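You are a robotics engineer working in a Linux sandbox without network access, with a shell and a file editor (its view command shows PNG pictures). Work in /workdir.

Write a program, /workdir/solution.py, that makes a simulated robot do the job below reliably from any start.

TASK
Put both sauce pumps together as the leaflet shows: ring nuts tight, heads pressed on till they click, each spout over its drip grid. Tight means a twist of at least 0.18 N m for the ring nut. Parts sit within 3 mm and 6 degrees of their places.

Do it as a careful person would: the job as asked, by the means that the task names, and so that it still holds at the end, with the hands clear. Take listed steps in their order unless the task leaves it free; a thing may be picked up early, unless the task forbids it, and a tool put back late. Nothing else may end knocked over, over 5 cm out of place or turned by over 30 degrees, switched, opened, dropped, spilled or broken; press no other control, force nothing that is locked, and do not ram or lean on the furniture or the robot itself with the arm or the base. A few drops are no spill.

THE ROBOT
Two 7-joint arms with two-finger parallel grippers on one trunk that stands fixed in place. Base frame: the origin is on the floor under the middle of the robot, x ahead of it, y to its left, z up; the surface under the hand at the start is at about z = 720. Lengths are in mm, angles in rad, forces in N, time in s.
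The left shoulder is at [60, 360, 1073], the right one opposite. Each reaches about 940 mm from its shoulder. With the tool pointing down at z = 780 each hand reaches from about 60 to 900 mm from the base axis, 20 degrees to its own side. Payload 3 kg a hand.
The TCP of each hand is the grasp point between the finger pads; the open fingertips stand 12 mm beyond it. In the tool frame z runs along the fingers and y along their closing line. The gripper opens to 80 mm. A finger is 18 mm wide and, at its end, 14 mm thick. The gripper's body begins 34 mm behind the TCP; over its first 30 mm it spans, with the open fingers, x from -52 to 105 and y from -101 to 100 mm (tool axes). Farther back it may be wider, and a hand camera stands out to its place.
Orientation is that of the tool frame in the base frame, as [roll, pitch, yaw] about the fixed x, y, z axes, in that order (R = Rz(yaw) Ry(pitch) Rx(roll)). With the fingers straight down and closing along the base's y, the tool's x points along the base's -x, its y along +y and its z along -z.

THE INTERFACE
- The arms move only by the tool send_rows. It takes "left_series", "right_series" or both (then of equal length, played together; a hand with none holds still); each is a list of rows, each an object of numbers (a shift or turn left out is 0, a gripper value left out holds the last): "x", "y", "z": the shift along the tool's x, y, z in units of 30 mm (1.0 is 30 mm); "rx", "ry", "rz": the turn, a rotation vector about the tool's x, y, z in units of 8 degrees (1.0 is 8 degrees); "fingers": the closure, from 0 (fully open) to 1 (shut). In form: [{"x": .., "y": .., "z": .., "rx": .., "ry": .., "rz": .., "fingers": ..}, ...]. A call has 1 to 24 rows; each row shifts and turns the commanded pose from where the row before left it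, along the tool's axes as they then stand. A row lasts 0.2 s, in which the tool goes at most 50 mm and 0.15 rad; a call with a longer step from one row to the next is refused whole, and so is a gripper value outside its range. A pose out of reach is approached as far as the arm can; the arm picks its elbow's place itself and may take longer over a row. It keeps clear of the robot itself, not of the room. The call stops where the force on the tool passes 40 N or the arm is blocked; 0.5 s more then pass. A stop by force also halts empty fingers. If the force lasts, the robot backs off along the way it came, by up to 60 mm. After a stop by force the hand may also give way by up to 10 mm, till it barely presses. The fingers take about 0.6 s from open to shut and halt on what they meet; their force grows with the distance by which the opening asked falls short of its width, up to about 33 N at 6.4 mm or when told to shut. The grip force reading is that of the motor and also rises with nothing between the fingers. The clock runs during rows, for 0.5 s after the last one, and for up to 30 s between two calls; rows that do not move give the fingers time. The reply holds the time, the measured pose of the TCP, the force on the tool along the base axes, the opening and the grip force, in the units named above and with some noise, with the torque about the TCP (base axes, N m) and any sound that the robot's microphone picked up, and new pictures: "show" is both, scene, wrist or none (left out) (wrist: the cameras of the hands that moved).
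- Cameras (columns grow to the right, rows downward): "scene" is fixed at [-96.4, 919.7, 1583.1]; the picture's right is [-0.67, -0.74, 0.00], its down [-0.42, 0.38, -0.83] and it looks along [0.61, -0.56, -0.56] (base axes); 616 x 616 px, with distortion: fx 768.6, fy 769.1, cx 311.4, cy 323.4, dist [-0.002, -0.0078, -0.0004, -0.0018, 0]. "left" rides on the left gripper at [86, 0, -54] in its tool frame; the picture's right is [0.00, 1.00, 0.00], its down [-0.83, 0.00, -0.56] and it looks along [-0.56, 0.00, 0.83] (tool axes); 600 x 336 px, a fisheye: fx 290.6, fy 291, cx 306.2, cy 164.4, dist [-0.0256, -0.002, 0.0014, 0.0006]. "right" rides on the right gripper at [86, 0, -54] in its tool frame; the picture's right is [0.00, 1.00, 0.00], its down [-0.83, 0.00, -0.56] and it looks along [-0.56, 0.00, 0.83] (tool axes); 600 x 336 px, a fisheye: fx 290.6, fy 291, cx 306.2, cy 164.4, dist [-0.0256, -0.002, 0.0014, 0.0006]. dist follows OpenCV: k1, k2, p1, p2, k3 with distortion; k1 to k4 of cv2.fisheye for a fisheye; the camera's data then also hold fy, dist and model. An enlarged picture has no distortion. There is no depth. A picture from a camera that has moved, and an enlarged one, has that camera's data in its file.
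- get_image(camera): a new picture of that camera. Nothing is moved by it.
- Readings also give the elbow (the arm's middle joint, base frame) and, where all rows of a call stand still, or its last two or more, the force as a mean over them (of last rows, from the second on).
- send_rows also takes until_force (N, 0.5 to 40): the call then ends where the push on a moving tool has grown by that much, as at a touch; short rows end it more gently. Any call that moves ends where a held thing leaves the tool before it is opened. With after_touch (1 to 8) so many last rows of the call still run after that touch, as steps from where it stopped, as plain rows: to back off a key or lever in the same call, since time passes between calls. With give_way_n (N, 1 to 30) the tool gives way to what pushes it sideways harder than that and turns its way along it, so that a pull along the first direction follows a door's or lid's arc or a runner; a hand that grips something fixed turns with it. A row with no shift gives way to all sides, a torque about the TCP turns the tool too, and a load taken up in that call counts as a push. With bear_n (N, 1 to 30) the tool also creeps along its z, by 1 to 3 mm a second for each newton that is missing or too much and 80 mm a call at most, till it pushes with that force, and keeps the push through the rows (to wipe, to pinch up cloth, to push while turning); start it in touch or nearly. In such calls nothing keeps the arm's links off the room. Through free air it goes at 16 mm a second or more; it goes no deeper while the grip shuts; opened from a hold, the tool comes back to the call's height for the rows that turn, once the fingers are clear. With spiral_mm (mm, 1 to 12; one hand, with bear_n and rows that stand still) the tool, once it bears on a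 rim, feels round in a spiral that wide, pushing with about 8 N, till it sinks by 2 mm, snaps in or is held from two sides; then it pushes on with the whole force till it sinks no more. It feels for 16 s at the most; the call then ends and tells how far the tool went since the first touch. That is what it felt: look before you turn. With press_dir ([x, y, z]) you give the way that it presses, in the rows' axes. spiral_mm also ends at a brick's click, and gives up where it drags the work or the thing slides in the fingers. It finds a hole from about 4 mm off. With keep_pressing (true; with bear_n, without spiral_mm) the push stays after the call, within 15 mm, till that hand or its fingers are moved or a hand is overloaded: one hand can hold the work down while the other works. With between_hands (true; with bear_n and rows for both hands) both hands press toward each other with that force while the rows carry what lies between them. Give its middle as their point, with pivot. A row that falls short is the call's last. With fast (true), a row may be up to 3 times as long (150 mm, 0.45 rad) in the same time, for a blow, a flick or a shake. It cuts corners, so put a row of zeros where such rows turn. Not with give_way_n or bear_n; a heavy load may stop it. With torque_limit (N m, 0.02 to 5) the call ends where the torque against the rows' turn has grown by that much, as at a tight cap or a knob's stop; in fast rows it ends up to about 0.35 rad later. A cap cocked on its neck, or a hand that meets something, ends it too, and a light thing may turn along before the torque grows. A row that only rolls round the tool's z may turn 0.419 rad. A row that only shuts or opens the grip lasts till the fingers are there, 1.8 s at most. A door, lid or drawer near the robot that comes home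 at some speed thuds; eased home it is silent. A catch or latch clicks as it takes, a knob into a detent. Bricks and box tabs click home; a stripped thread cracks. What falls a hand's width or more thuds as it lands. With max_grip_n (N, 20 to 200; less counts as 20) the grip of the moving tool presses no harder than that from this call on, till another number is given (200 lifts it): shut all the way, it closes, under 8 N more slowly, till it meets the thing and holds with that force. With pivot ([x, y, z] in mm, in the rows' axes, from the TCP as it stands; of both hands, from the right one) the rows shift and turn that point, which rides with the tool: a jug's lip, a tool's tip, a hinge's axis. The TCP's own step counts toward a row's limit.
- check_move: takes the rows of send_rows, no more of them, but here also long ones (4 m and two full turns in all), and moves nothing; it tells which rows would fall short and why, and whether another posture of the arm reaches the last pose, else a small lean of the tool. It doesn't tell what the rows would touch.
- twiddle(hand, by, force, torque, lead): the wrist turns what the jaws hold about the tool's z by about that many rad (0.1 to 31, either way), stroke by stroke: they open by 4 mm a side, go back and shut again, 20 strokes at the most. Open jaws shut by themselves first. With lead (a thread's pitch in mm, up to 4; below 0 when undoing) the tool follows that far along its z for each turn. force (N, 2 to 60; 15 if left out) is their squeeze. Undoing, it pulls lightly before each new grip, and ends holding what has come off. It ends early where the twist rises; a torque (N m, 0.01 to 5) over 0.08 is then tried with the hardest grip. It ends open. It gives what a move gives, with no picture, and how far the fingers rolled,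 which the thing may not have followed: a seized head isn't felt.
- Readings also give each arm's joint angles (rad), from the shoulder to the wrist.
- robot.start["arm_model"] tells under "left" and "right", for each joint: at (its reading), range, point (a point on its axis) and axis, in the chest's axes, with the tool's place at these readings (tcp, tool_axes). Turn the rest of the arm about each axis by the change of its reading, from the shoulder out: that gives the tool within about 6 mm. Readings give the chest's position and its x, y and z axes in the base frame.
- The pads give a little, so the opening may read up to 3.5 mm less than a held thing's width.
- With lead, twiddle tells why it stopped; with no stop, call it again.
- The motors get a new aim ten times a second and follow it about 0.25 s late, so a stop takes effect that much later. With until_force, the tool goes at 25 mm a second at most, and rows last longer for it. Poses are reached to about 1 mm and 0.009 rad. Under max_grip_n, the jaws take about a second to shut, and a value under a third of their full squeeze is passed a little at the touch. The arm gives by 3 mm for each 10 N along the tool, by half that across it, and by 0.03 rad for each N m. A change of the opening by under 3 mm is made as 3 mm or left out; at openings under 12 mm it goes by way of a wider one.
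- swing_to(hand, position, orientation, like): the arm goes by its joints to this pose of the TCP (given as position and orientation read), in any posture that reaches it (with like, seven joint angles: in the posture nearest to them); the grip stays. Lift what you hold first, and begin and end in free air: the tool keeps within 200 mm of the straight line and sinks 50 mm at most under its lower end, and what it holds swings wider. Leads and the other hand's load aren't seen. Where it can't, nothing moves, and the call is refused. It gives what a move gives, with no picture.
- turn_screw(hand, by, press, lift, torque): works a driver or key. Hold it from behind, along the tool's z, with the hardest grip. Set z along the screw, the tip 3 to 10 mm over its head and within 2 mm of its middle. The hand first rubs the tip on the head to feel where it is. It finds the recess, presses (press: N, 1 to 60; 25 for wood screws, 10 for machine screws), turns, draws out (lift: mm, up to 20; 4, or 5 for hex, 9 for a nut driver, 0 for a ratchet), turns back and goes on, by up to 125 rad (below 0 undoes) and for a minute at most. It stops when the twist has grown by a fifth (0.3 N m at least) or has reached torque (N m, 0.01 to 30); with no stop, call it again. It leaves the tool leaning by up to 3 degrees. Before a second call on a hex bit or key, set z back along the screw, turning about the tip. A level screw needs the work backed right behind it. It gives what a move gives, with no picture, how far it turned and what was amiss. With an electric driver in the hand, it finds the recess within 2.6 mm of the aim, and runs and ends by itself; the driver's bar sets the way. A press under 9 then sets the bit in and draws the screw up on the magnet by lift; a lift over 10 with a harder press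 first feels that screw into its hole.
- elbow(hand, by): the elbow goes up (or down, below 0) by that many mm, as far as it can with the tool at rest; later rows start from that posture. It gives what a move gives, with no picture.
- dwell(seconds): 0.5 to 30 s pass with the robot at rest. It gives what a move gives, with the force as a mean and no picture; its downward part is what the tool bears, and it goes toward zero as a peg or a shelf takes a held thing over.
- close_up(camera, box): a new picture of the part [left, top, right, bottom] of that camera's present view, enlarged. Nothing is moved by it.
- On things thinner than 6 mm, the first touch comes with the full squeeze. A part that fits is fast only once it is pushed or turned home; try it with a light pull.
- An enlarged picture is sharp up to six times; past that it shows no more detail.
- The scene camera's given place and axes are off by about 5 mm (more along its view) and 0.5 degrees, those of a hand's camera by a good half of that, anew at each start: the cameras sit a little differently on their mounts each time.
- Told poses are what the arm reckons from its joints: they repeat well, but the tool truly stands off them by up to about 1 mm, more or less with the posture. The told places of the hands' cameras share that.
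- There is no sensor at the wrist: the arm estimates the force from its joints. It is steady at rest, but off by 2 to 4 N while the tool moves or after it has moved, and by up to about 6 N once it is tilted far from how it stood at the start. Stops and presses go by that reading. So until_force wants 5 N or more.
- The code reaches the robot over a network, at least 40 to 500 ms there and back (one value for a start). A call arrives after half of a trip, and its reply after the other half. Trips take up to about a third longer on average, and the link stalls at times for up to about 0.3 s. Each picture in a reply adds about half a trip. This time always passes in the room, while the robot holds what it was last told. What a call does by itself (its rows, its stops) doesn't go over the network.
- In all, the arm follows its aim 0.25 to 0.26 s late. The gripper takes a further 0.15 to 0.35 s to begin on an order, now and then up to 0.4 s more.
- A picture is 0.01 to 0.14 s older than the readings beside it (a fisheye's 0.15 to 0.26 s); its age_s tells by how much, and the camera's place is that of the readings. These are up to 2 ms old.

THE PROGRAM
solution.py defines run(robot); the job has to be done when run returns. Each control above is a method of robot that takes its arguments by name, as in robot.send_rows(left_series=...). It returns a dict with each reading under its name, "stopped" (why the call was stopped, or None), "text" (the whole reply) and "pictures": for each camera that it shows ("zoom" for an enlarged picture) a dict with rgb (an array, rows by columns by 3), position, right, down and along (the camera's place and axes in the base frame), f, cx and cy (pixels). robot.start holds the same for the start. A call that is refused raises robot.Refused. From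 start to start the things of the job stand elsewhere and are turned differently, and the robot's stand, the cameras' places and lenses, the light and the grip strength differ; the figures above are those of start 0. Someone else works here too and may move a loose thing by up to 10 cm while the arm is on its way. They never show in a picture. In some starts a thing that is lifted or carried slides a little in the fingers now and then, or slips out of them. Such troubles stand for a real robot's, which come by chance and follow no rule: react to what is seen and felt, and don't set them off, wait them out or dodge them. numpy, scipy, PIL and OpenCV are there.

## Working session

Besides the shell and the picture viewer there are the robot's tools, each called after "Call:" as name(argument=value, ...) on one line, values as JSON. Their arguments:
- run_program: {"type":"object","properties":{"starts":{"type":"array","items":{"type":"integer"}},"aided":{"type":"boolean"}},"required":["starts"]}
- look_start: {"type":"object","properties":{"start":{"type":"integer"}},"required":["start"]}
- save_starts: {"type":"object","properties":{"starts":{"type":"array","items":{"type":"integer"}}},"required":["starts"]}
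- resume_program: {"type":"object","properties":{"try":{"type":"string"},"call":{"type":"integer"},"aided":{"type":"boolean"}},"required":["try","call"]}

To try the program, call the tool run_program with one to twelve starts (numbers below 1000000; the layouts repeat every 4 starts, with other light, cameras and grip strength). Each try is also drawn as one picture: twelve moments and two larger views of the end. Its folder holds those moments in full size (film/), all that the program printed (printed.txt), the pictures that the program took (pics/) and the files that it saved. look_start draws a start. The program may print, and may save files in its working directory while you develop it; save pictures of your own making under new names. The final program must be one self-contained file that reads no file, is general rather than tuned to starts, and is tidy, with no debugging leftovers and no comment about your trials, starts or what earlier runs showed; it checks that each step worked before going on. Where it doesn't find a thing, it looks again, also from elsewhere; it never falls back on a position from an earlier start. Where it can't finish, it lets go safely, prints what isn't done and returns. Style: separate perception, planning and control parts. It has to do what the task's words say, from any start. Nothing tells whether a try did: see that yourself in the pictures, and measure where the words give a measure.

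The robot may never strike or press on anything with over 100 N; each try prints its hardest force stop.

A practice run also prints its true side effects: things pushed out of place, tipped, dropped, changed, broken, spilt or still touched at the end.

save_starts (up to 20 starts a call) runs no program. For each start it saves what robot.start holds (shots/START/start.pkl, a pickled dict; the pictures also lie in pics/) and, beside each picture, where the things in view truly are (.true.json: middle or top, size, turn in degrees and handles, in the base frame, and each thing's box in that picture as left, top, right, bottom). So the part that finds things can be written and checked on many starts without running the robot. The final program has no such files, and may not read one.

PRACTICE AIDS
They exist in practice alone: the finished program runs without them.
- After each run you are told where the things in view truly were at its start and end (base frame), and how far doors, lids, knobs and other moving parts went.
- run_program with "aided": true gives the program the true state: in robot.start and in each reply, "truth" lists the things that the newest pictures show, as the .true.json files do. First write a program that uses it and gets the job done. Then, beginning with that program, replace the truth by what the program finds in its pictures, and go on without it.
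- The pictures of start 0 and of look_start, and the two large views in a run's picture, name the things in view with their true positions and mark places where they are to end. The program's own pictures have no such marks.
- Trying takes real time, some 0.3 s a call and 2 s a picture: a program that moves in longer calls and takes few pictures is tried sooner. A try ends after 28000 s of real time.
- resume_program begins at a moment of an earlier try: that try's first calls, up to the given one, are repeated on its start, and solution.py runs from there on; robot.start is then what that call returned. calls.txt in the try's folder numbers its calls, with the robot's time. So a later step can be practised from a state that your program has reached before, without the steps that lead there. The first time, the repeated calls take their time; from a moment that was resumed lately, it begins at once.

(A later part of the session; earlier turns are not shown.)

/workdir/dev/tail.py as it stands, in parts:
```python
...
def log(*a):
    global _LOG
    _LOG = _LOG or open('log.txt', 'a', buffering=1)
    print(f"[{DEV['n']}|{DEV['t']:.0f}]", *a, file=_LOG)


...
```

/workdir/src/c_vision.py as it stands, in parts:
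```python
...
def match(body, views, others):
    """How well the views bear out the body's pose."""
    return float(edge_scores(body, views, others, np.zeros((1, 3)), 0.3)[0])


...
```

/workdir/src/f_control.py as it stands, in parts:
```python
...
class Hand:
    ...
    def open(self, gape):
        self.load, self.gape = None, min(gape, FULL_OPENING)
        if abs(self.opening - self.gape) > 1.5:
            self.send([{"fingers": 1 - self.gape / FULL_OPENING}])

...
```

```bash
cd /workdir; cat dev/s.sh dev/n.sh dev/m.py; for r in 25 26 31; do echo == $r; grep -n "grid\|offset\|lowered\|datum\|guide\|checkpoint" runs/021_start$r/log.txt | awk '/checkpoint 2/{exit} {print}' | cut -c1-190; done
```

```text
#!/bin/bash
# s.sh run from to : condensed log
awk -F'[][|]' -v a=${2:-0} -v b=${3:-99999} '$2+0>=a && $2+0<=b' /workdir/runs/$1*/log.txt | sed -e 's/  */ /g' -e 's/\[ /[/g' -e 's/np.float64//g' -e 's/ moved / d/' -e 's/ turned / r/' | cut -c1-${W:-170}
#!/bin/bash
# n.sh run from to : notes only
W=400 /workdir/dev/s.sh "$@" | grep -E "\* |route|====|REFUSED|STOP|heard|Error|Trace" | sed -e 's/ lean / l/' -e 's/portion //; s/the force on the tool changed by as much as was asked.*//' -e 's/ r\[[^]]*\]//' -e 's/ real .*//' | cut -c1-${W:-130}
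import sys,glob,cv2,numpy as np,os
# usage: m.py run size cols names...
run=glob.glob(f'/workdir/runs/{sys.argv[1]}*')[0]; size,cols=int(sys.argv[2]),int(sys.argv[3]); ims=[]
for n in sys.argv[4:]:
    if ':' in n: r,n=n.split(':'); run=glob.glob(f'/workdir/runs/{r}*')[0]
    f=sorted(glob.glob(f'{run}/{n}*.jpg')+glob.glob(f'{run}/{n}*.png'))[0]; im=cv2.imread(f); im=cv2.resize(im,(size,size*im.shape[0]//im.shape[1]),interpolation=cv2.INTER_AREA)
    c=np.zeros((size,size,3),np.uint8); c[:im.shape[0]]=im[:size]; cv2.putText(c,os.path.basename(f)[:-4],(4,14),0,.45,(0,255,255),1); ims.append(c)
while len(ims)%cols: ims.append(ims[0]*0)
cv2.imwrite('/workdir/dev/m.png',np.vstack([np.hstack(ims[i:i+cols]) for i in range(0,len(ims),cols)]))
== 25
13:[34|48] ==== checkpoint 0  call 34 real 84 cpu 18
14:[34|48]   route drip grid left cost 4.1 tilt -15 yaw -11->176 to [736. 271. 734.]
16:[38|71] * confirm drip grid 0.84 at [637.8 274.9 722.9] moved [ 0.8 -0.3  0. ] turned [-0.  -0.  -0.1] lean 0.0 o0038_1
19:[43|77] * confirm drip grid 1.03 at [638.3 275.  722.9] moved [0.4 0.2 0. ] turned [-0.  -0.   0.1] lean 0.0 o0043_2
27:[52|94] * in hand drip grid 0.49 at [731.1 269.7 797.5] moved [ -4.6  -1.2 -10.7] turned [-0.7 -2.9  0.1] lean 2.9 o0052_3
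28:[52|94] * guide station 0.90 at [790.2 211.3 723.9] moved [0.1 1.5 1. ] turned [-0. -0.  0.] lean 0.0 o0052_4 exposure 0.30
30:[56|99] * in hand drip grid 0.51 at [733.3 272.7 774.8] moved [-2.6 -0.1 -0.9] turned [ 0.   0.4 -0.6] lean 0.3 o0056_5
31:[56|99] * guide station 0.92 at [789.7 212.3 722.4] moved [-0.5  1.  -0.5] turned [-0. -0.  0.] lean 0.0 o0056_6 exposure 0.18
33:[60|103] * guide station 0.87 at [791.  212.2 724.2] moved [ 1.3 -0.1  1.4] turned [ 0.   0.  -0.1] lean 0.0 o0060_7 exposure 0.10
36:[62|108] * lowered drip grid False short 0.0 [-7.2  0.6  2. ]
42:[70|119] * datum station 0.89 at [790.1 211.2 724. ] moved [-0.9 -1.   1.2] turned [ 0.   0.  -0.1] lean 0.0 o0070_8
43:[70|119] * review drip grid 0.46 at [734.9 272.3 729. ] moved [-1.  -0.5 -3. ] turned [ 3.7 -0.6 -2. ] lean 3.7 o0070_9
44:[70|119] * offset [-1.2 -1.5 -3.1] across 0.1 along 3.6 yaw -2.0 lean 3.7
45:[70|119] ==== checkpoint 1  call 70 real 159 cpu 20
46:[70|119]   route drip grid left cost 3.8 tilt -15 yaw 3->176 to [728. 157. 734.]
50:[75|128] * confirm drip grid 0.83 at [609.   68.3 722.9] moved [1.5 0.4 0. ] turned [ 0.  -0.   0.1] lean 0.0 o0075_0
52:[79|133] * confirm drip grid 0.99 at [609.   68.4 722.9] moved [-0.   0.1  0. ] turned [ 0.  -0.   0.1] lean 0.0 o0079_1
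60:[88|151] * in hand drip grid 0.47 at [724.1 157.5 801.1] moved [-4.   0.3 -7.1] turned [ 0.7  8.8 -0.3] lean 8.6 o0088_2
61:[88|151] * guide station 0.94 at [790.2 211.6 723.5] moved [0.2 0.4 0.6] turned [-0. -0. -0.] lean 0.0 o0088_3 exposure 0.32
63:[91|154] * in hand drip grid 0.47 at [728.8 157.2 776.4] moved [ 0.5 -0.1  0. ] turned [ 0.1  0.1 -0.3] lean 0.4 o0091_4
64:[91|154] * guide station 0.95 at [789.7 211.7 723.4] moved [-0.6  0.1  0.6] turned [-0. -0. -0.] lean 0.0 o0091_5 exposure 0.21
66:[94|158] * in hand drip grid 0.31 at [728.8 157.4 751.1] moved [ 1.  -0.1  5.2] turned [-0.5 -8.3  0.1] lean 8.2 o0094_6
67:[94|158] * guide station 0.89 at [789.5 211.8 722.6] moved [-0.2  0.  -0.3] turned [-0.  -0.   0.1] lean 0.0 o0094_7 exposure 0.10
71:[97|163] * lowered drip grid False short -0.4 [ 0.  -0.1  1.7]
77:[105|174] * datum station 0.92 at [789.7 211.3 723.3] moved [ 0.3 -0.5  0.4] turned [-0. -0.  0.] lean 0.0 o0105_8
78:[105|174] * review drip grid 0.63 at [727.7 156.1 731.2] moved [-0.5 -1.  -0.1] turned [ 0.1 -0.5 -0.1] lean 0.5 o0105_9
79:[105|174] * offset [-0.6 -1.  -0.1] across 1.1 along 0.4 yaw -0.1 lean 0.5
== 26
13:[35|36] ==== checkpoint 0  call 35 real 78 cpu 16
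14:[35|36]   route drip grid left cost 4.3 tilt 30 yaw 1->-14 to [778. 258. 734.]
17:[39|56] * confirm drip grid 0.83 at [620.5  86.3 722.8] moved [0.2 0.3 0. ] turned [ 0.  -0.   0.2] lean 0.0 o0039_1
20:[44|61] * confirm drip grid 0.95 at [620.7  86.7 722.8] moved [0.2 0.4 0. ] turned [-0.   0.  -0.2] lean 0.0 o0044_2
28:[54|73] * in hand drip grid 0.71 at [778.4 257.4 808.3] moved [ 0.3 -0.2  0.3] turned [0.4 1.6 0.5] lean 1.6 o0054_3
29:[54|73] * guide station 0.91 at [820.  187.4 723. ] moved [ 0.1 -0.   0.2] turned [0.  0.  0.1] lean 0.0 o0054_4 exposure 0.35
31:[57|75] * in hand drip grid 0.81 at [777.4 258.1 775.8] moved [-0.5  0.   0. ] turned [ 0.1 -0.2 -0.1] lean 0.1 o0057_5
32:[57|75] * guide station 0.91 at [819.2 187.2 723.5] moved [-0.8 -0.2  0.7] turned [-0.   0.   0.1] lean 0.0 o0057_6 exposure 0.48
34:[60|77] * in hand drip grid 0.69 at [777.  257.8 745.4] moved [ 0.2  0.  -0.1] turned [0.1 0.4 0.8] lean 0.5 o0060_7
35:[60|77] * guide station 0.82 at [817.4 187.2 723.5] moved [-1.8  0.   0.7] turned [-0.  -0.  -0.2] lean 0.0 o0060_8 exposure 0.26
38:[62|80] * lowered drip grid False short 2.5 [ 4.6 -0.4  5.9]
42:[68|86] * datum station 0.91 at [818.7 187.4 723.4] moved [1.3 0.2 0.6] turned [-0.  0.  0.] lean 0.0 o0068_9
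43:[68|86] * review drip grid 0.76 at [776.9 258.2 730.7] moved [ 0.   0.3 -0.7] turned [ 0.2  0.1 -0.5] lean 0.2 o0068_0
44:[68|86] * offset [ 0.   0.2 -0.7] across 0.5 along 0.5 yaw -0.5 lean 0.2
45:[68|86] ==== checkpoint 1  call 68 real 134 cpu 19
46:[68|86]   route drip grid left cost 4.3 tilt -15 yaw -1->166 to [748. 146. 734.]
48:[72|90] * confirm drip grid 0.64 at [599.1 345.8 721.6] moved [ 1.9 -0.2 -1.2] turned [-0.2 -0.  -0. ] lean 0.2 o0072_1
50:[76|94] * confirm drip grid 0.98 at [598.7 345.7 721.6] moved [-0.4 -0.1  0. ] turned [-0. -0.  0.] lean 0.2 o0076_2
58:[86|108] * in hand drip grid 0.42 at [739.3 146.7 797.5] moved [ -9.1   1.2 -10.8] turned [ 1.8  7.5 -0.2] lean 7.8 o0086_3
59:[86|108] * guide station 0.87 at [817.9 186.5 723.4] moved [-0.8 -0.9  0.6] turned [ 0.   0.  -0.1] lean 0.0 o0086_4 exposure 0.31
61:[90|111] * in hand drip grid 0.48 at [747.9 144.9 776.6] moved [ 0.8 -0.3  1.2] turned [-0.1 -0.3  0. ] lean 0.4 o0090_5
62:[90|111] * guide station 0.89 at [817.7 186.7 723.3] moved [-0.2  0.2  0.5] turned [0.  0.  0.1] lean 0.0 o0090_6 exposure 0.24
64:[93|114] * guide station 0.89 at [817.5 186.7 722.8] moved [-0.1  0.   0. ] turned [-0.   0.  -0.1] lean 0.0 o0093_7 exposure 0.10
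67:[95|117] * lowered drip grid False short 0.2 [ 0.4  1.6 -0.1]
73:[102|124] * datum station 0.93 at [817.7 185.9 723.2] moved [ 0.2 -0.8  0.4] turned [-0.  -0.   0.1] lean 0.0 o0102_8
74:[102|124] * review drip grid 0.41 at [747.4 143.2 731.4] moved [ 0.2 -0.9  0.2] turned [-0.1 -0.1 -1.8] lean 0.2 o0102_9
75:[102|124] * offset [ 0.2 -0.9  0.2] across 0.9 along -0.3 yaw -1.8 lean 0.2
== 31
13:[34|35] ==== checkpoint 0  call 34 real 82 cpu 19
14:[34|35]   route drip grid left cost 4.2 tilt -15 yaw 26->174 to [765. 262. 734.]
16:[38|56] * confirm drip grid 0.78 at [643.3 327.1 723. ] moved [0.7 0.1 0. ] turned [-0.  -0.  -0.3] lean 0.0 o0038_1
19:[43|61] * confirm drip grid 0.86 at [643.5 327.3 723. ] moved [0.2 0.2 0. ] turned [ 0.  -0.   0.4] lean 0.0 o0043_2
30:[55|77] * in hand drip grid 0.37 at [765.9 261.4 808.2] moved [ 0.6 -0.7  0.4] turned [0.1 0.2 0.6] lean 0.3 o0055_3
31:[55|77] * guide station 0.93 at [817.6 197.6 724. ] moved [ 0.3 -1.3  1. ] turned [ 0. -0.  0.] lean 0.0 o0055_4 exposure 0.33
33:[59|80] * in hand drip grid 0.64 at [767.4 260.6 776.4] moved [ 2.2 -0.6 -0.2] turned [-0.1 -0.1 -1. ] lean 0.5 o0059_5
34:[59|80] * guide station 0.90 at [817.2 198.2 723.3] moved [-0.3  0.6  0.3] turned [-0.  -0.  -0.1] lean 0.0 o0059_6 exposure 0.20
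36:[63|83] * guide station 0.84 at [817.7 198.1 723.5] moved [ 0.5 -0.   0.5] turned [0.  0.  0.1] lean 0.0 o0063_7 exposure 0.08
39:[65|86] * lowered drip grid False short -0.1 [ 1.8 -1.5  0.5]
45:[73|94] * datum station 0.84 at [817.8 198.2 723.7] moved [0.1 0.  0.7] turned [-0.  -0.  -0.1] lean 0.0 o0073_8
46:[73|94] * review drip grid 0.70 at [765.8 261.8 731. ] moved [ 0.1  0.3 -0.7] turned [ 0.7 -0.1 -0.1] lean 0.8 o0073_9
47:[73|94] * offset [ 0.   0.1 -0.7] across 0.4 along 0.6 yaw -0.1 lean 0.8
48:[73|94] ==== checkpoint 1  call 73 real 143 cpu 21
49:[73|94]   route drip grid left cost 3.9 tilt -15 yaw 7->174 to [754. 146. 734.]
53:[78|102] * confirm drip grid 0.78 at [612.8  75.5 723. ] moved [1.  0.4 0. ] turned [-0.  -0.  -0.1] lean 0.0 o0078_0
55:[83|106] * confirm drip grid 0.89 at [613.3  75.6 723. ] moved [0.5 0.1 0. ] turned [ 0.  -0.   0.3] lean 0.0 o0083_1
64:[93|121] * in hand drip grid 0.46 at [754.6 145.2 808.4] moved [ 0.  -0.6  0.4] turned [ 0.1  0.8 -0.6] lean 0.7 o0093_2
65:[93|121] * guide station 0.91 at [817.3 197.7 724.2] moved [-0.6 -0.4  1.2] turned [ 0. -0.  0.] lean 0.0 o0093_3 exposure 0.36
67:[97|124] * in hand drip grid 0.48 at [753.3 145.2 775.9] moved [-0.3 -0.1  0.1] turned [-0.1 -0.1 -0.8] lean 0.1 o0097_4
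68:[97|124] * guide station 0.82 at [816.7 198.6 723.1] moved [-0.6  0.9  0.1] turned [-0.  -0.   0.1] lean 0.0 o0097_5 exposure 0.17
70:[101|127] * guide station 0.80 at [817.6 198.6 724. ] moved [ 0.9 -0.1  1. ] turned [-0.   0.   0.1] lean 0.0 o0101_6 exposure 0.08
73:[103|130] * lowered drip grid False short 2.8 [ 0.8 -1.1  4.7]
79:[111|137] * datum station 0.92 at [817.3 197.8 723.7] moved [-0.2 -0.8  0.7] turned [ 0.  -0.  -0.2] lean 0.0 o0111_7
80:[111|137] * review drip grid 0.43 at [755.6 145.4 733.2] moved [ 1.6 -0.2  1.6] turned [-0.8 -0.3  1. ] lean 0.8 o0111_8
81:[111|137] * offset [ 1.5 -0.   1.6] across 0.9 along -2.0 yaw 1.0 lean 0.8
```

```bash
cd /workdir; python3 dev/m.py 021_start25 400 4 o0052_3 o0056_5 o0060_7 o0070_9 021_start26:o0086_3 o0090_5 o0093_7 o0102_9 021_start31:o0093_2 o0097_4 o0101_6 o0111_8
```

```text
(no output)
```

View /workdir/dev/m.png

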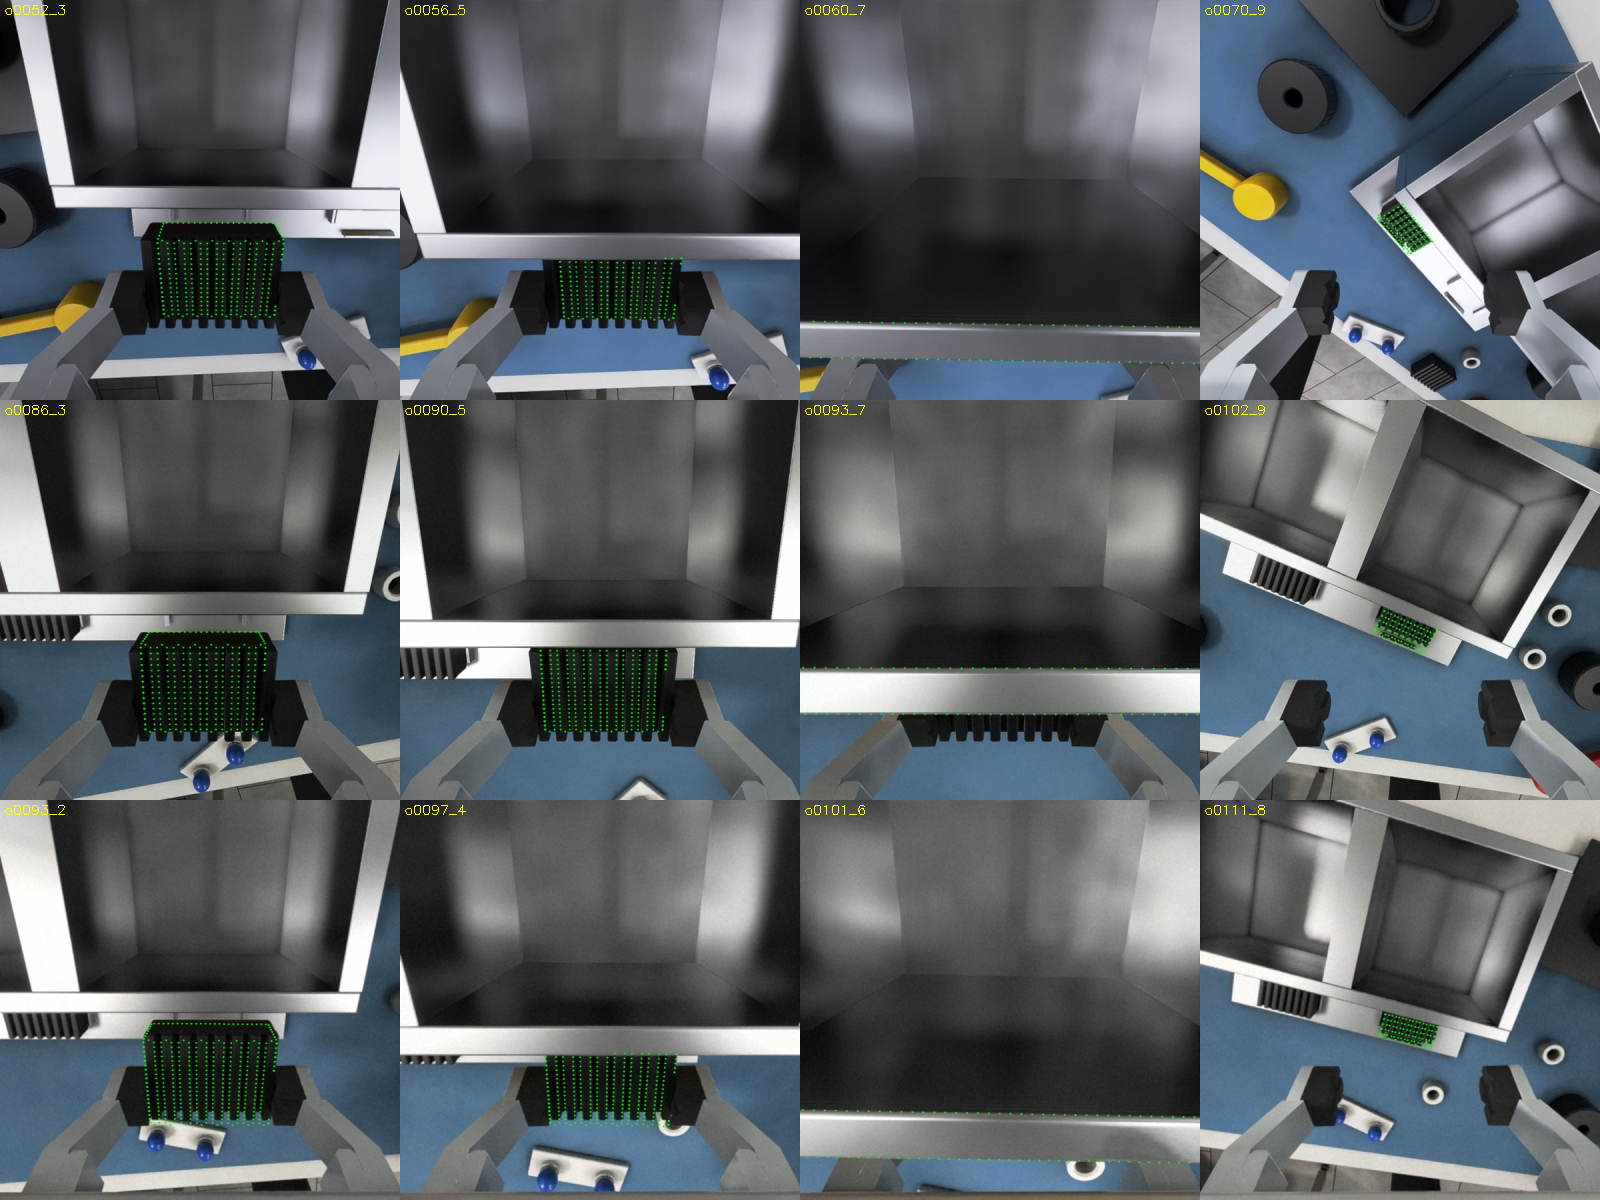

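```bash
cd /workdir; grep -n SETBACK runs/021*/log.txt | cut -c1-150; n=$(grep -m1 SETBACK runs/021_start26/log.txt | sed 's/\[\([0-9]*\).*/\1/'); W=200 dev/s.sh 021_start26 $((n-50)) $((n+60)) | grep -v "^.*send_ [lr] [0-9]*  *\[" | head -70
```

```text
runs/021_start21/log.txt:62:[92|122] * SETBACK the drip grid has slid too far in the fingers
runs/021_start21/log.txt:87:[123|158] * SETBACK the drip grid has slid too far in the fingers
runs/021_start21/log.txt:566:[651|769] * SETBACK the ring nut is not where it was
runs/021_start25/log.txt:664:[705|1169] * SETBACK the ring nut slipped out of the fingers
runs/021_start25/log.txt:833:[866|1480] * SETBACK the portion collar slipped out of the fingers
runs/021_start25/log.txt:873:[909|1542] * SETBACK the red head is not where it was
runs/021_start26/log.txt:148:[178|220] * SETBACK the fingers met something beside the lid
runs/021_start26/log.txt:167:[194|237] * SETBACK the fingers met something beside the lid
runs/021_start26/log.txt:186:[210|253] * SETBACK the right hand met something on its way
runs/021_start26/log.txt:199:[220|266] * SETBACK the right hand met something on its way
runs/021_start26/log.txt:214:[232|279] * SETBACK the right hand met something on its way
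runs/021_start26/log.txt:228:[243|293] * SETBACK the right hand met something on its way
runs/021_start26/log.txt:243:[255|305] * SETBACK the right hand met something on its way
runs/021_start26/log.txt:257:[266|317] * SETBACK the right hand met something on its way
runs/021_start29/log.txt:432:[487|633] * SETBACK the spring slipped out of the fingers
runs/021_start29/log.txt:481:[614|795] * SETBACK no spring is to be seen
runs/021_start29/log.txt:515:[720|932] * SETBACK no spring is to be seen
runs/021_start29/log.txt:549:[826|1070] * SETBACK no spring is to be seen
runs/021_start29/log.txt:583:[934|1207] * SETBACK no spring is to be seen
runs/021_start29/log.txt:617:[1037|1342] * SETBACK no spring is to be seen
runs/021_start29/log.txt:651:[1142|1478] * SETBACK no spring is to be seen
runs/021_start29/log.txt:685:[1250|1614] * SETBACK no spring is to be seen
runs/021_start30/log.txt:836:[872|1152] * SETBACK the red head is not seen at its place
runs/021_start31/log.txt:776:[820|1092] * SETBACK the portion collar is not where it was
[129|156] * in hand lid 0.84 at [861.1 235.7 823. ] d[0. -0.2 -0.1] r[-0.2 0.2 -0.1] lean 0.3 o0129_6
[129|156] * guide station 0.88 at [818.6 187.4 723.2] d[0.2 -0.2 0.4] r[-0. -0. 0.1] lean 0.0 o0129_7 exposure 0.25
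[133|162] send_ l 15 {'until_force': 7.0} [862. 236. 834.1] F [0.9 0.6 0.5] M [0.09 0.27 0.1 ] w 41.2 STOP:stopped in row 15 (left hand): the force on the tool changed by as much as was asked; the com
[133|162] * lowered lid True short 0.9 [0.9 0.6 0.5]
[134|164] send_ l 1 {'fingers': (0.36)} [862. 235.9 834. ] F [0.9 0.5 0.7] M [0.12 0.29 0.11] w 51.3 
[139|168] * datum station 0.93 at [818.9 187.3 723. ] d[0.3 -0. 0.2] r[-0. 0. -0.] lean 0.0 o0139_8
[139|168] * review lid 0.89 at [861.4 236. 808.7] d[-0.1 -0.3 0.7] r[0.1 0.3 0.5] lean 0.3 o0139_9
[139|168] * offset [0.1 -0.4 0.7] across 0.7 along -0.4 yaw 0.5 lean 0.3
[139|168] ==== checkpoint 3 call 139 real 230 cpu 28
[139|168] route barrel right cost 1.8 tilt 30 yaw 10->20 to [708. -152. 723.]
[139|168] route lid right cost 8.3 tilt -45 yaw -164->110 to [596. 64. 723.]
[139|168] route lid left cost 1.0 tilt 15 yaw -74->-70 to [596. 64. 723.]
[140|174] swing l 0 [429.7 450.3 1060.1] F [0.2 1.2 0.7] M [-0.04 0.25 0.17] w 51.3 [-0.2 -0.5 -0. 2.6 -0. 1. -0.2]
[141|177] swing r 0 [806.6 -159.1 918.2] F [0.4 -0.3 1.1] M [0.11 0.19 0.2 ] w 80.0 [0.3 0.7 0. 1.5 -0.1 0.6 0.1]
[144|179] * confirm barrel 0.83 at [889.2 -143.4 722.8] d[-0.3 0.8 0. ] r[-0. 0. 0.] lean 0.0 o0144_0
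[145|180] send_ r 1 {'fingers': (0.39)} [806.7 -158.8 902.1] F [0.6 0.5 0.7] M [-0.06 0.2 0.29] w 49.0 
[149|184] * confirm barrel 0.85 at [887.7 -143.2 722.8] d[-1.5 0.2 0. ] r[-0. -0. -0.] lean 0.0 o0149_1
[151|186] send_ r 6 {'until_force': 7.0} [888.2 -143.5 818.6] F [-0.7 -1.8 2.6] M [0.05 0.08 0.42] w 49.0 
[153|189] send_ r 1 {'max_grip_n': 200, 'fingers': 1.0} [887.6 -143.2 819.8] F [-0.6 -1.8 1.6] M [0.08 0.27 0.37] w 36.8 
[156|194] swing r 0 [707.7 -152.3 1001. ] F [1.4 0.1 0.2] M [0. 0.37 0.3 ] w 36.8 [0.3 0.3 0. 2.1 0. 0.3 -0.1]
[159|196] * in hand barrel 0.89 at [707.6 -152. 748.4] d[0.1 0.1 0.7] r[0.1 0.1 0. ] lean 0.3 o0159_2
[161|200] send_ r 10 {'until_force': 7.0} [707.1 -151.6 820. ] F [-0.9 -0.2 3.1] M [-0.06 0.14 0.26] w 36.8 STOP:stopped in row 9 (right hand): the force on the tool changed by as much as was asked; t
[162|201] send_ r 1 {'fingers': (0.39)} [707.1 -151.6 819.9] F [-0.9 -0.4 3.3] M [-0.02 0.11 0.23] w 48.8 
[165|203] * confirm barrel 0.92 at [707.4 -152.3 722.8] d[-0.6 -0.3 0. ] r[-0. -0. -0.] lean 0.0 o0165_3
[165|203] route lid right cost 8.3 tilt -45 yaw -164->110 to [596. 64. 723.]
[165|203] route lid left cost 1.0 tilt 15 yaw -74->-70 to [596. 64. 723.]
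[167|209] swing r 0 [765.1 -41.7 935.2] F [0.5 -1. 2.2] M [0.27 0.24 0.28] w 48.8 [0.8 0.7 -0.5 1.7 -0.3 0.2 -2.3]
[171|212] * confirm lid 0.89 at [879.4 -40.3 722.8] d[0.4 1.9 0. ] r[0. -0. 0.2] lean 0.0 o0171_4
[172|214] send_ r 1 {'fingers': (0.36)} [765.8 -42.5 867.3] F [-2.4 -0.8 1.3] M [0.03 0.12 0.35] w 51.8 
[176|217] * confirm lid 0.87 at [879.1 -41. 722.8] d[-0.3 -0.7 0. ] r[0. 0. -0.] lean 0.0 o0176_5
[178|220] send_ r 8 {'until_force': 7.0} [877.5 -38.3 778.6] F [1.2 -1.5 2.6] M [0.03 0.26 0.44] w 51.8 STOP:stopped in row 6 (right hand): the arm was blocked (hand on something outside); the command
[178|220] * SETBACK the fingers met something beside the lid
[181|224] swing r 0 [717.8 -40.8 983.4] F [1.7 0.3 2.6] M [-0.08 0.22 0.12] w 51.8 hardest press of base, trunk or arm so far: 46 N | stops so far: 1 [0.9 0.5 -0.5 1.9 -0.5 0.2 -2.1]
[184|225] * sighting lid 0.87 at [879.5 -40. 722.8] d[0. 0. 0.] r[0. 0. 0.] lean 0.0 o0184_6
[184|225] route lid right cost 8.8 tilt -45 yaw -154->120 to [596. 64. 723.]
[184|225] route lid left cost 1.0 tilt 15 yaw -74->-70 to [596. 64. 723.]
[188|230] * confirm lid 0.88 at [879.3 -40.6 722.8] d[-0.2 -0.6 0. ] r[0. 0. 0.1] lean 0.0 o0188_7
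[192|235] * confirm lid 0.86 at [879. -41.1 722.8] d[-0.3 -0.5 0. ] r[0. 0. -0.] lean 0.0 o0192_8
[194|237] send_ r 8 {'until_force': 7.0} [873.4 -44.2 780.1] F [0.4 -0.8 1.5] M [-0.08 0.33 0.22] w 51.8 STOP:stopped in row 3 (right hand): the arm was blocked; the commanded pose is now the measured
[194|237] * SETBACK the fingers met something beside the lid
[199|242] * sighting lid 0.87 at [879.3 -40.4 722.8] d[0. 0. 0.] r[0. 0. 0.] lean 0.0 o0199_9
[199|242] route lid right cost 8.7 tilt -45 yaw -154->120 to [596. 64. 723.]
[199|242] route lid left cost 1.0 tilt 15 yaw -74->-70 to [596. 64. 723.]
[203|247] * confirm lid 0.89 at [879.6 -40.5 722.8] d[0.3 -0.1 0. ] r[0. 0. 0.] lean 0.0 o0203_0
[207|250] * confirm lid 0.86 at [879. -41.2 722.8] d[-0.6 -0.7 0. ] r[0. 0. -0.] lean 0.0 o0207_1
[210|253] * SETBACK the right hand met something on its way
[211|255] route lid right cost 8.6 tilt -45 yaw -154->120 to [596. 64. 723.]
[211|255] route lid left cost 1.0 tilt 15 yaw -74->-70 to [596. 64. 723.]
[214|259] * confirm lid 0.88 at [879.7 -40.5 722.8] d[0.7 0.7 0. ] r[0. 0. 0.] lean 0.0 o0214_2
[219|264] * confirm lid 0.86 at [879.1 -41.2 722.8] d[-0.6 -0.8 0. ] r[0. 0. -0.] lean 0.0 o0219_3
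[220|266] * SETBACK the right hand met something on its way
[221|267] route lid right cost 8.6 tilt -45 yaw -154->120 to [596. 64. 723.]
[221|267] route lid left cost 1.0 tilt 15 yaw -74->-70 to [596. 64. 723.]
[225|272] * confirm lid 0.89 at [879.6 -40.5 722.8] d[0.5 0.7 0. ] r[0. 0. 0.] lean 0.0 o0225_4
[229|276] * confirm lid 0.85 at [879.2 -41.3 722.8] d[-0.4 -0.7 0. ] r[0. 0. 0.] lean 0.0 o0229_5
[232|279] * SETBACK the right hand met something on its way
[233|280] route lid right cost 8.6 tilt -45 yaw -154->120 to [596. 64. 723.]
[233|280] route lid left cost 1.0 tilt 15 yaw -74->-70 to [596. 64. 723.]
[236|286] * confirm lid 0.88 at [879.6 -40.5 722.8] d[0.4 0.8 0. ] r[0. 0. -0.] lean 0.0 o0236_6
```

```bash
cd /workdir; for r in 29 25; do for n in $(grep "SETBACK.*slipped" runs/021_start$r/log.txt | sed 's/\[\([0-9]*\).*/\1/'); do echo == $r $n; W=220 dev/s.sh 021_start$r $((n-5)) $((n+1)); done; done
```

```text
== 29 487
[482|626] * confirm spring 0.94 at [612.2 22.9 722.7] d[-1.4 0.7 0. ] r[0. -0. -0.] lean 0.0 o0482_3
[483|627] send_ l 1 [612.1 23.1 795.4] F [0.1 -0.7 0.3] M [0.15 -0.07 0.12] w 33.6 
[484|629] send_ l 7 {'until_force': 7.0} [612.1 23.3 768.3] F [-0.7 -1.7 -0.1] M [0.16 -0.05 0.16] w 33.6 
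[485|630] send_ l 1 {'max_grip_n': 200, 'fingers': 1.0} [612. 23.3 768.3] F [-0.8 -1. 0.8] M [0.07 -0.06 0.09] w 23.1 
[486|631] send_ l 2 [611.9 23. 797.6] F [-0.1 -1.9 -0.3] M [0.03 -0.12 -0.14] w 23.1 
[487|633] send_ l 6 [611.7 23.3 962.3] F [-1.8 -0.6 1. ] M [-0.01 -0.25 -0.18] w 0.0 STOP:stopped in row 6 (left hand): the held thing left the tool; the commanded pose is now the measured one heard: thud | stopped in ro
[487|633] * SETBACK the spring slipped out of the fingers
[488|635] send_ l 1 {'fingers': (0.57)} [611.7 23.4 962.6] F [-0.5 -0.8 0.3] M [-0.04 -0.09 -0.1 ] w 33.9 heard: thud, thud 
== 25 705
[700|1160] * confirm ring nut 1.03 at [724.2 -34.2 722.9] d[0.4 -0.2 0. ] r[-0. -0. 0.] lean 0.0 o0700_3
[701|1162] send_ l 1 [722. -31.5 770.9] F [0. 0. 2.9] M [0.02 -0.01 0.04] w 61.8 
[702|1164] send_ l 6 {'until_force': 7.0} [721.7 -31. 749.6] F [1.5 -0.2 0.5] M [-0.01 0.1 0.04] w 61.8 
[703|1166] send_ l 1 {'max_grip_n': 200, 'fingers': 1.0} [721.7 -31. 749.7] F [1.5 -0.2 -0.2] M [-0.02 0.1 0.05] w 50.7 
[704|1167] send_ l 2 [721.9 -31.1 779.4] F [0.8 0.4 -0.4] M [-0.14 0.17 0.01] w 50.7 
[705|1169] send_ l 7 [721.5 -30.7 916.3] F [0.4 -0.3 -0.8] M [0.04 0.12 0.04] w 40.7 STOP:stopped in row 5 (left hand): the held thing left the tool; the commanded pose is now the measured one heard: thud | stopped in ro
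[705|1169] * SETBACK the ring nut slipped out of the fingers
[706|1171] send_ l 1 {'fingers': (0.22)} [721.6 -30.3 915.9] F [-0.3 -1.6 -0.6] M [0.1 0.08 0.1 ] w 62.2 
== 25 866
[861|1472] send_ l 1 [741.5 28.7 739.4] F [0.1 0.5 0.6] M [-0.08 0.07 0.05] w 31.4 
[862|1474] send_ l 1 [741.6 28.9 739.3] F [-0.3 0.2 -1.2] M [-0.03 -0.07 0.08] w 31.4 
[863|1475] send_ l 1 {'max_grip_n': 200, 'fingers': 1.0} [741.6 29.3 739.2] F [-0.7 -1.6 -2.3] M [0.2 -0.09 0.1 ] w 20.7 
[864|1476] send_ l 2 [741.1 30. 769.7] F [1.3 -1.4 -1.9] M [0.09 0.16 0.2 ] w 20.7 
[865|1479] send_ l 7 [740.8 31.1 975.7] F [2.4 2.1 -0.4] M [-0.21 0.17 0.14] w 20.7 
[866|1480] swing l 0 [760. 57.8 976.2] F [-0.5 -0.3 -0.2] M [-0.06 -0.05 0.15] w 0.0 STOP:stopped (left hand): the held thing left the tool; the commanded pose is now the measured one heard: thud | stopped (left hand): t
[866|1480] * SETBACK the portion collar slipped out of the fingers
[867|1482] send_ l 1 {'fingers': (0.6)} [758.9 56.9 976.1] F [2.2 -1.4 -1.1] M [0.08 0.2 0.06] w 31.8 
```

```bash
cd /workdir; W=420 dev/s.sh 021_start26 173 181 | cut -c1-420; W=400 dev/s.sh 021_start26 208 210; ls runs/021_start26/film; python3 dev/m.py 021_start26 500 3 o0176_5 o0171_4 film/11
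```

```text
[173|215] send_ r 5 [872.9 -42.7 789.1] F [0.5 0.2 2.1] M [-0.01 0.24 0.08] w 51.8 
[176|217] * confirm lid 0.87 at [879.1 -41. 722.8] d[-0.3 -0.7 0. ] r[0. 0. -0.] lean 0.0 o0176_5
[177|218] send_ r 1 [872. -42.3 779.1] F [1. -0.3 2.9] M [-0.02 0.31 0.25] w 51.8 
[178|220] send_ r 8 {'until_force': 7.0} [877.5 -38.3 778.6] F [1.2 -1.5 2.6] M [0.03 0.26 0.44] w 51.8 STOP:stopped in row 6 (right hand): the arm was blocked (hand on something outside); the commanded pose is now the measured one the right wrist leant on something, up to 46 N | hardest press of base, trunk or arm so far: 46 N | stops so far: 1 | stopped in row 6 (right hand): the arm was blocked (hand on something 
[178|220] * SETBACK the fingers met something beside the lid
[179|221] send_ r 3 [877.1 -39.5 860.3] F [0.8 0.5 1.5] M [-0.14 0.19 0.21] w 51.8 the right wrist leant on something, up to 9 N | hardest press of base, trunk or arm so far: 46 N | stops so far: 1 
[180|222] send_ r 2 [877.1 -38.6 918.8] F [1.3 0.5 3.8] M [-0.18 0.5 0.26] w 51.8 hardest press of base, trunk or arm so far: 46 N | stops so far: 1 
[181|224] swing r 0 [717.8 -40.8 983.4] F [1.7 0.3 2.6] M [-0.08 0.22 0.12] w 51.8 hardest press of base, trunk or arm so far: 46 N | stops so far: 1 [0.9 0.5 -0.5 1.9 -0.5 0.2 -2.1]
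[208|251] send_ r 1 [873.8 -43.4 781.7] F [0.6 -0.5 2.9] M [-0.15 0.27 0.42] w 51.8 the right forearm leant on something, up to 12 N | hardest press of base, trunk or arm so far: 46 N | stops so far: 2 
[209|252] send_ r 1 [873.9 -43.8 781. ] F [0.6 0.3 2.9] M [-0.14 0.3 0.29] w 51.8 the right forearm leant on something, up to 21 N | hardest press of base, trunk or arm so far: 46 N | stops so far: 2 
[210|253] send_ r 1 [872.9 -43.3 781.2] F [0.8 0.8 2.1] M [-0.09 0.25 0.23] w 51.8 STOP:stopped in row 1 (right hand): the arm was blocked; the commanded pose is now the measured one the right forearm leant on something, up to 34 N | hardest press of base, trunk or arm so far: 46 N | stops so far: 3 | stopped in row 1 (right hand): the arm was blocked; the commanded pose is now the measured one 
[210|253] * SETBACK the right hand met something on its way
00_0s.png
01_17s.png
02_54s.png
03_72s.png
04_89s.png
05_107s.png
06_137s.png
07_162s.png
08_194s.png
09_229s.png
10_284s.png
11_323s.png
```

```bash
cd /workdir; python3 dev/m.py 021_start26 520 3 o0176_5 film/08 film/09 film/10 film/11 film/00
```

```text
(no output)
```

View /workdir/dev/m.png

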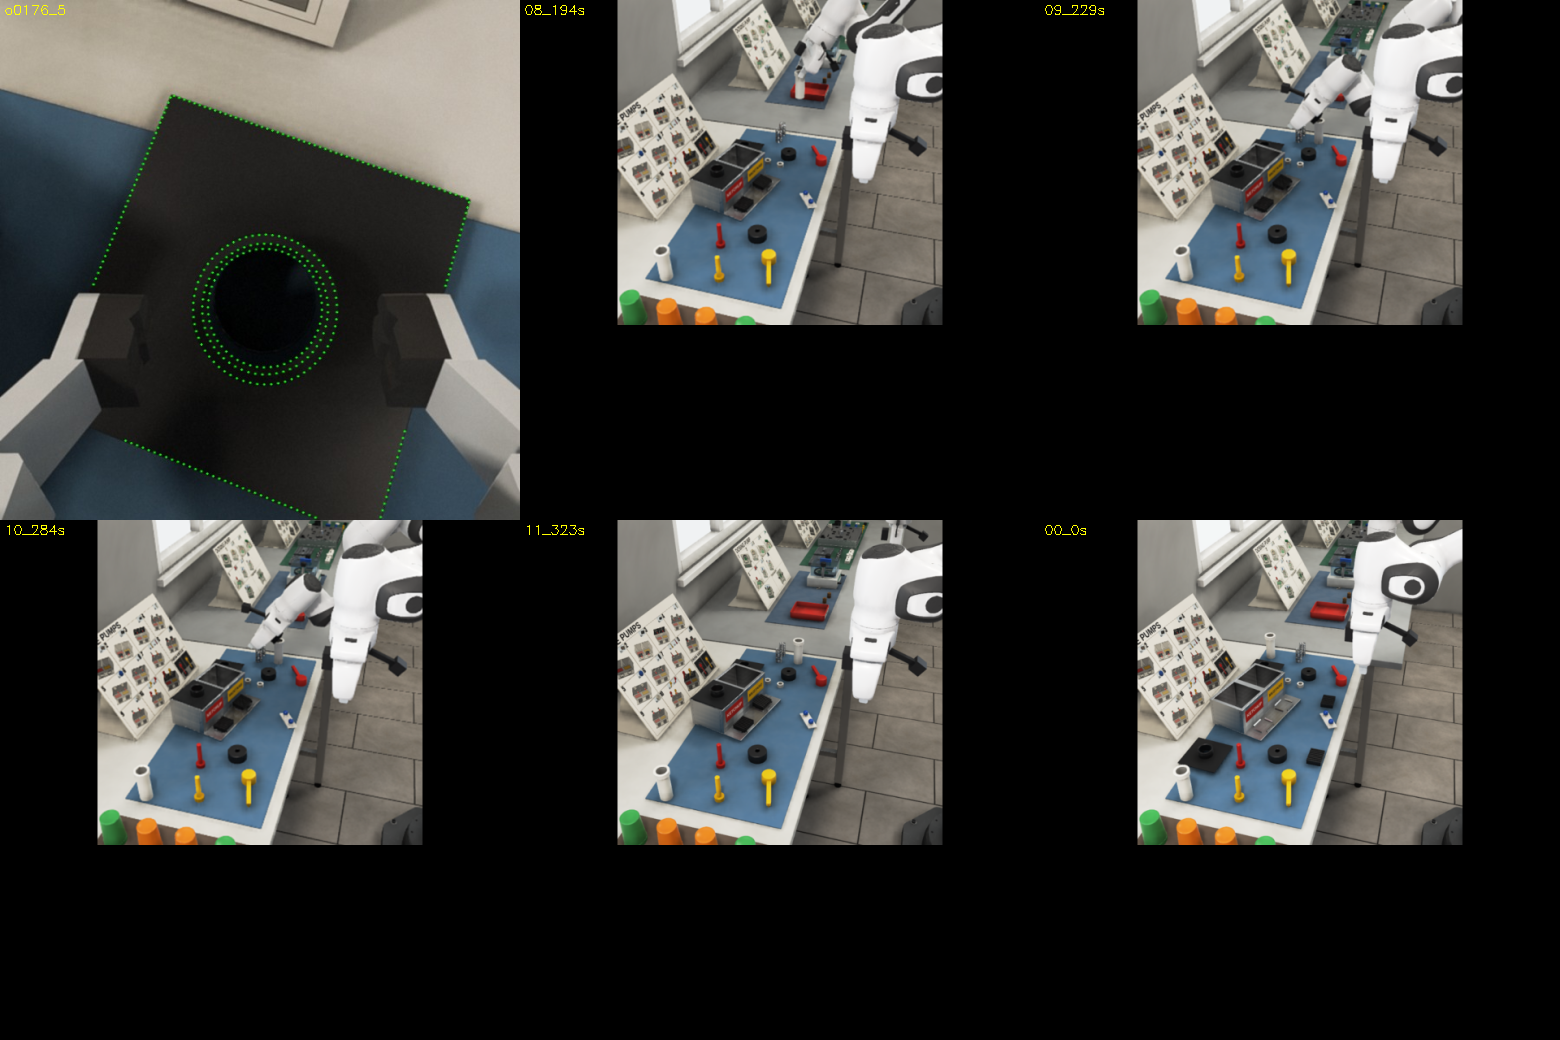

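```bash
cd /workdir; cat > dev/st.py <<'E'
import sys,glob,re,numpy as np,collections
rows=collections.defaultdict(list)
for pat in sys.argv[1:]:
  for f in sorted(glob.glob(f'/workdir/runs/{pat}*/log.txt')):
    for l in open(f):
        m=re.match(r'\[(\d+)\|\d+\] \* (in hand|guide|datum|review|confirm) (.*?) (-?[\d.]+) at \[(.*?)\] moved \[(.*?)\] turned \[(.*?)\] lean ([\d.]+) (\S+)',l)
        if m:
            d=np.array(m[6].split(),float); r=np.array(m[7].split(),float); s=float(m[4]); k=m[3].split()[-1]
            rows[m[2],k].append(s)
            if m[2]=='in hand' and (np.linalg.norm(d)>3 or np.linalg.norm(r)>3.5) or m[2]=='review' and s<0.5: print(f.split('/')[-2],m[2],k,s,d,r,m[9])
for w in ('confirm','in hand','guide','datum','review'):
    print(w,'; '.join(f'{k} {min(v):.2f}/{np.percentile(v,10):.2f}/{np.median(v):.2f}' for (a,k),v in sorted(rows.items()) if a==w))
E
python3 dev/st.py 020 021
```

```text
020_start20 in hand grid 0.5 [-4.2 -1.2 -3.1] [-0.4  6.7  0.1] o0086_3
020_start20 in hand grid 0.69 [ 3.6 -1.   3.9] [-0.2 -4.5  0.3] o0090_5
020_start20 in hand collar 0.49 [ 2.5 -1.   0.3] [ 1.9  6.  -0. ] o0830_6
020_start21 in hand grid 0.45 [ -9.4   1.5 -13.5] [-0.1  6.5  0.5] o0092_5
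020_start22 in hand grid 0.56 [-5.   0.2 -1.6] [ 1.8  7.5 -0. ] o0090_3
020_start22 in hand lid 0.75 [-2.5  0.8 -0.4] [1.5 3.8 0.7] o0153_1
020_start23 in hand grid 0.43 [-0.4  0.1 -5.9] [0.8 9.2 0.4] o0092_3
020_start23 in hand lid 0.42 [ 0.   1.5 -2.7] [-0.6 -0.3 -0.1] o0192_7
020_start24 in hand plunger 0.75 [ 3.2 -1.3 -0.9] [-0.1 -0.8 -0. ] o0513_8
020_start24 in hand collar 0.48 [ 3.4 -0.5 -0.2] [ 1.1  3.5 -0. ] o0894_8
020_start24 in hand collar 0.48 [ 2.4 -0.4 -3.3] [ 0.5  0.5 -0. ] o0930_8
020_start24 in hand head 0.47 [ 3.8  0.7 -0.7] [ 0.1 -1.8  0.6] o1011_8
020_start25 in hand grid 0.52 [ -5.1  -1.  -11.2] [ 0.   1.3 -0.2] o0093_5
020_start25 in hand barrel 0.65 [-2.1  0.5 -2.2] [ 0.   1.3 -0. ] o0298_4
020_start25 in hand barrel 0.68 [-2.7  0.3 -3.9] [0.2 1.2 0. ] o0334_9
020_start25 in hand barrel 0.7 [-2.9  2.  -2.2] [ 0.7  0.2 -0. ] o0367_4
020_start27 in hand grid 0.52 [ 5.7 -0.8  0.1] [ 0.   0.9 -1.5] o0068_1
020_start27 in hand lid 0.39 [-0.1  1.3 -3.6] [-2.8 -2.3  0.2] o0211_7
020_start27 in hand plunger 0.65 [ 3.  -0.5 -0.4] [ 0.3  2.5 -0. ] o0520_1
020_start27 in hand head 0.48 [ 5.   0.6 -1.7] [ 1.5 -5.7  0.1] o1066_3
021_start21 in hand grid 0.49 [-3.9  1.4 -1.3] [ 0.4  7.8 -0.3] o0055_3
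021_start21 in hand grid 0.68 [ 2.2 -0.   1.6] [-0.2 -7.3  0.1] o0059_5
021_start21 in hand grid 0.57 [-3.2  1.3 -0.1] [ 0.8  7.9 -0.4] o0092_2
021_start21 in hand grid 0.44 [-0.8  0.1 -7.8] [-0.2 10.4  0.7] o0099_4
021_start21 in hand grid 0.75 [13.2 -0.5  5.7] [0.2 4.  0.3] o0123_8
021_start21 in hand grid 0.48 [-13.1  -0.5  -8.8] [ 0.   5.2 -0.6] o0127_0
021_start21 in hand barrel 0.71 [-3.2 -0.9  0.3] [-0.4  1.3 -0. ] o0353_1
021_start21 in hand head 0.57 [-3.1 -0.2 -1.7] [-0.1  0.7 -0.1] o0967_8
021_start21 in hand head 0.63 [ 3.2  1.4 -1.3] [ 0.2 -0.7 -0.4] o1010_8
021_start22 in hand grid 0.75 [-3.  -0.3 -0.6] [-0.1 -0.4  0.1] o0088_3
021_start22 in hand collar 0.36 [ 4.5 -2.  -2. ] [ 6.7 15.2 -0. ] o0806_0
021_start22 in hand head 0.6 [-2.7 -1.1 -0.9] [-0.3  0.6  0.6] o0876_0
021_start25 in hand grid 0.49 [ -4.6  -1.2 -10.7] [-0.7 -2.9  0.1] o0052_3
021_start25 review grid 0.46 [-1.  -0.5 -3. ] [ 3.7 -0.6 -2. ] o0070_9
021_start25 in hand grid 0.47 [-4.   0.3 -7.1] [ 0.7  8.8 -0.3] o0088_2
021_start25 in hand grid 0.31 [ 1.  -0.1  5.2] [-0.5 -8.3  0.1] o0094_6
021_start25 in hand nut 0.7 [1.8 2.5 0.9] [0.3 0.  0. ] o0728_7
021_start25 in hand head 0.55 [ 4.2  2.  -0.6] [-0.2 -0.8 -0.1] o0980_4
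021_start26 in hand grid 0.42 [ -9.1   1.2 -10.8] [ 1.8  7.5 -0.2] o0086_3
021_start26 review grid 0.41 [ 0.2 -0.9  0.2] [-0.1 -0.1 -1.8] o0102_9
021_start28 in hand collar 0.41 [1.2 0.5 0.3] [1.5 5.2 0. ] o0725_1
021_start29 in hand barrel 0.59 [-5.4  1.3  0.4] [ 0.6 -0.2 -0. ] o0292_9
021_start30 in hand grid 0.5 [ -6.8   3.  -13.2] [ 2.6  7.5 -0.1] o0086_3
021_start30 in hand barrel 0.65 [-1.7 -0.4  2.2] [-3.   3.4  0. ] o0163_2
021_start30 in hand spring 0.44 [ 3.1  0.7 -0.6] [ 0.7  7.5 -0. ] o0422_2
021_start30 in hand collar 0.43 [ 3.1  1.3 -1.1] [-0.6  7.1  0. ] o0807_0
021_start30 in hand collar 0.48 [-0.5  0.6 -1.3] [-0.6  5.2  0. ] o0811_2
021_start30 in hand collar 0.59 [-3.5 -1.1  2.8] [  1.5 -13.2   0. ] o0815_4
021_start30 in hand head 0.56 [ 4.3  1.  -0.3] [-0.2 -0.4  0.2] o0906_6
021_start31 review grid 0.43 [ 1.6 -0.2  1.6] [-0.8 -0.3  1. ] o0111_8
021_start31 in hand plunger 0.7 [ 3.1 -0.5 -0.9] [-0.1 -0.6 -0. ] o0511_9
confirm ball 0.56/0.57/0.71; barrel 0.36/0.77/0.86; collar 0.00/0.33/0.85; grid -0.00/0.78/0.84; head 0.21/0.75/0.87; lid -0.02/0.82/0.88; nut 0.02/0.85/0.89; plunger 0.81/0.83/0.91; spring 0.58/0.68/0.79
in hand ball 0.49/0.55/0.65; barrel 0.45/0.59/0.72; collar 0.34/0.48/0.60; grid 0.31/0.47/0.64; head 0.45/0.50/0.62; lid 0.39/0.72/0.82; nut 0.58/0.67/0.77; plunger 0.65/0.70/0.75; spring 0.44/0.52/0.60
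guide barrel 0.28/0.71/0.87; lid 0.77/0.81/0.87; plunger 0.00/0.54/0.71; station 0.39/0.80/0.89
datum barrel 0.82/0.87/0.92; lid 0.79/0.85/0.90; nut 0.46/0.61/0.72; station 0.80/0.88/0.92
review barrel 0.71/0.74/0.80; collar 0.89/0.91/0.95; grid 0.41/0.58/0.73; head 0.52/0.63/0.77; lid 0.80/0.85/0.88; nut 0.64/0.69/0.76; plunger 0.77/0.80/0.84
```

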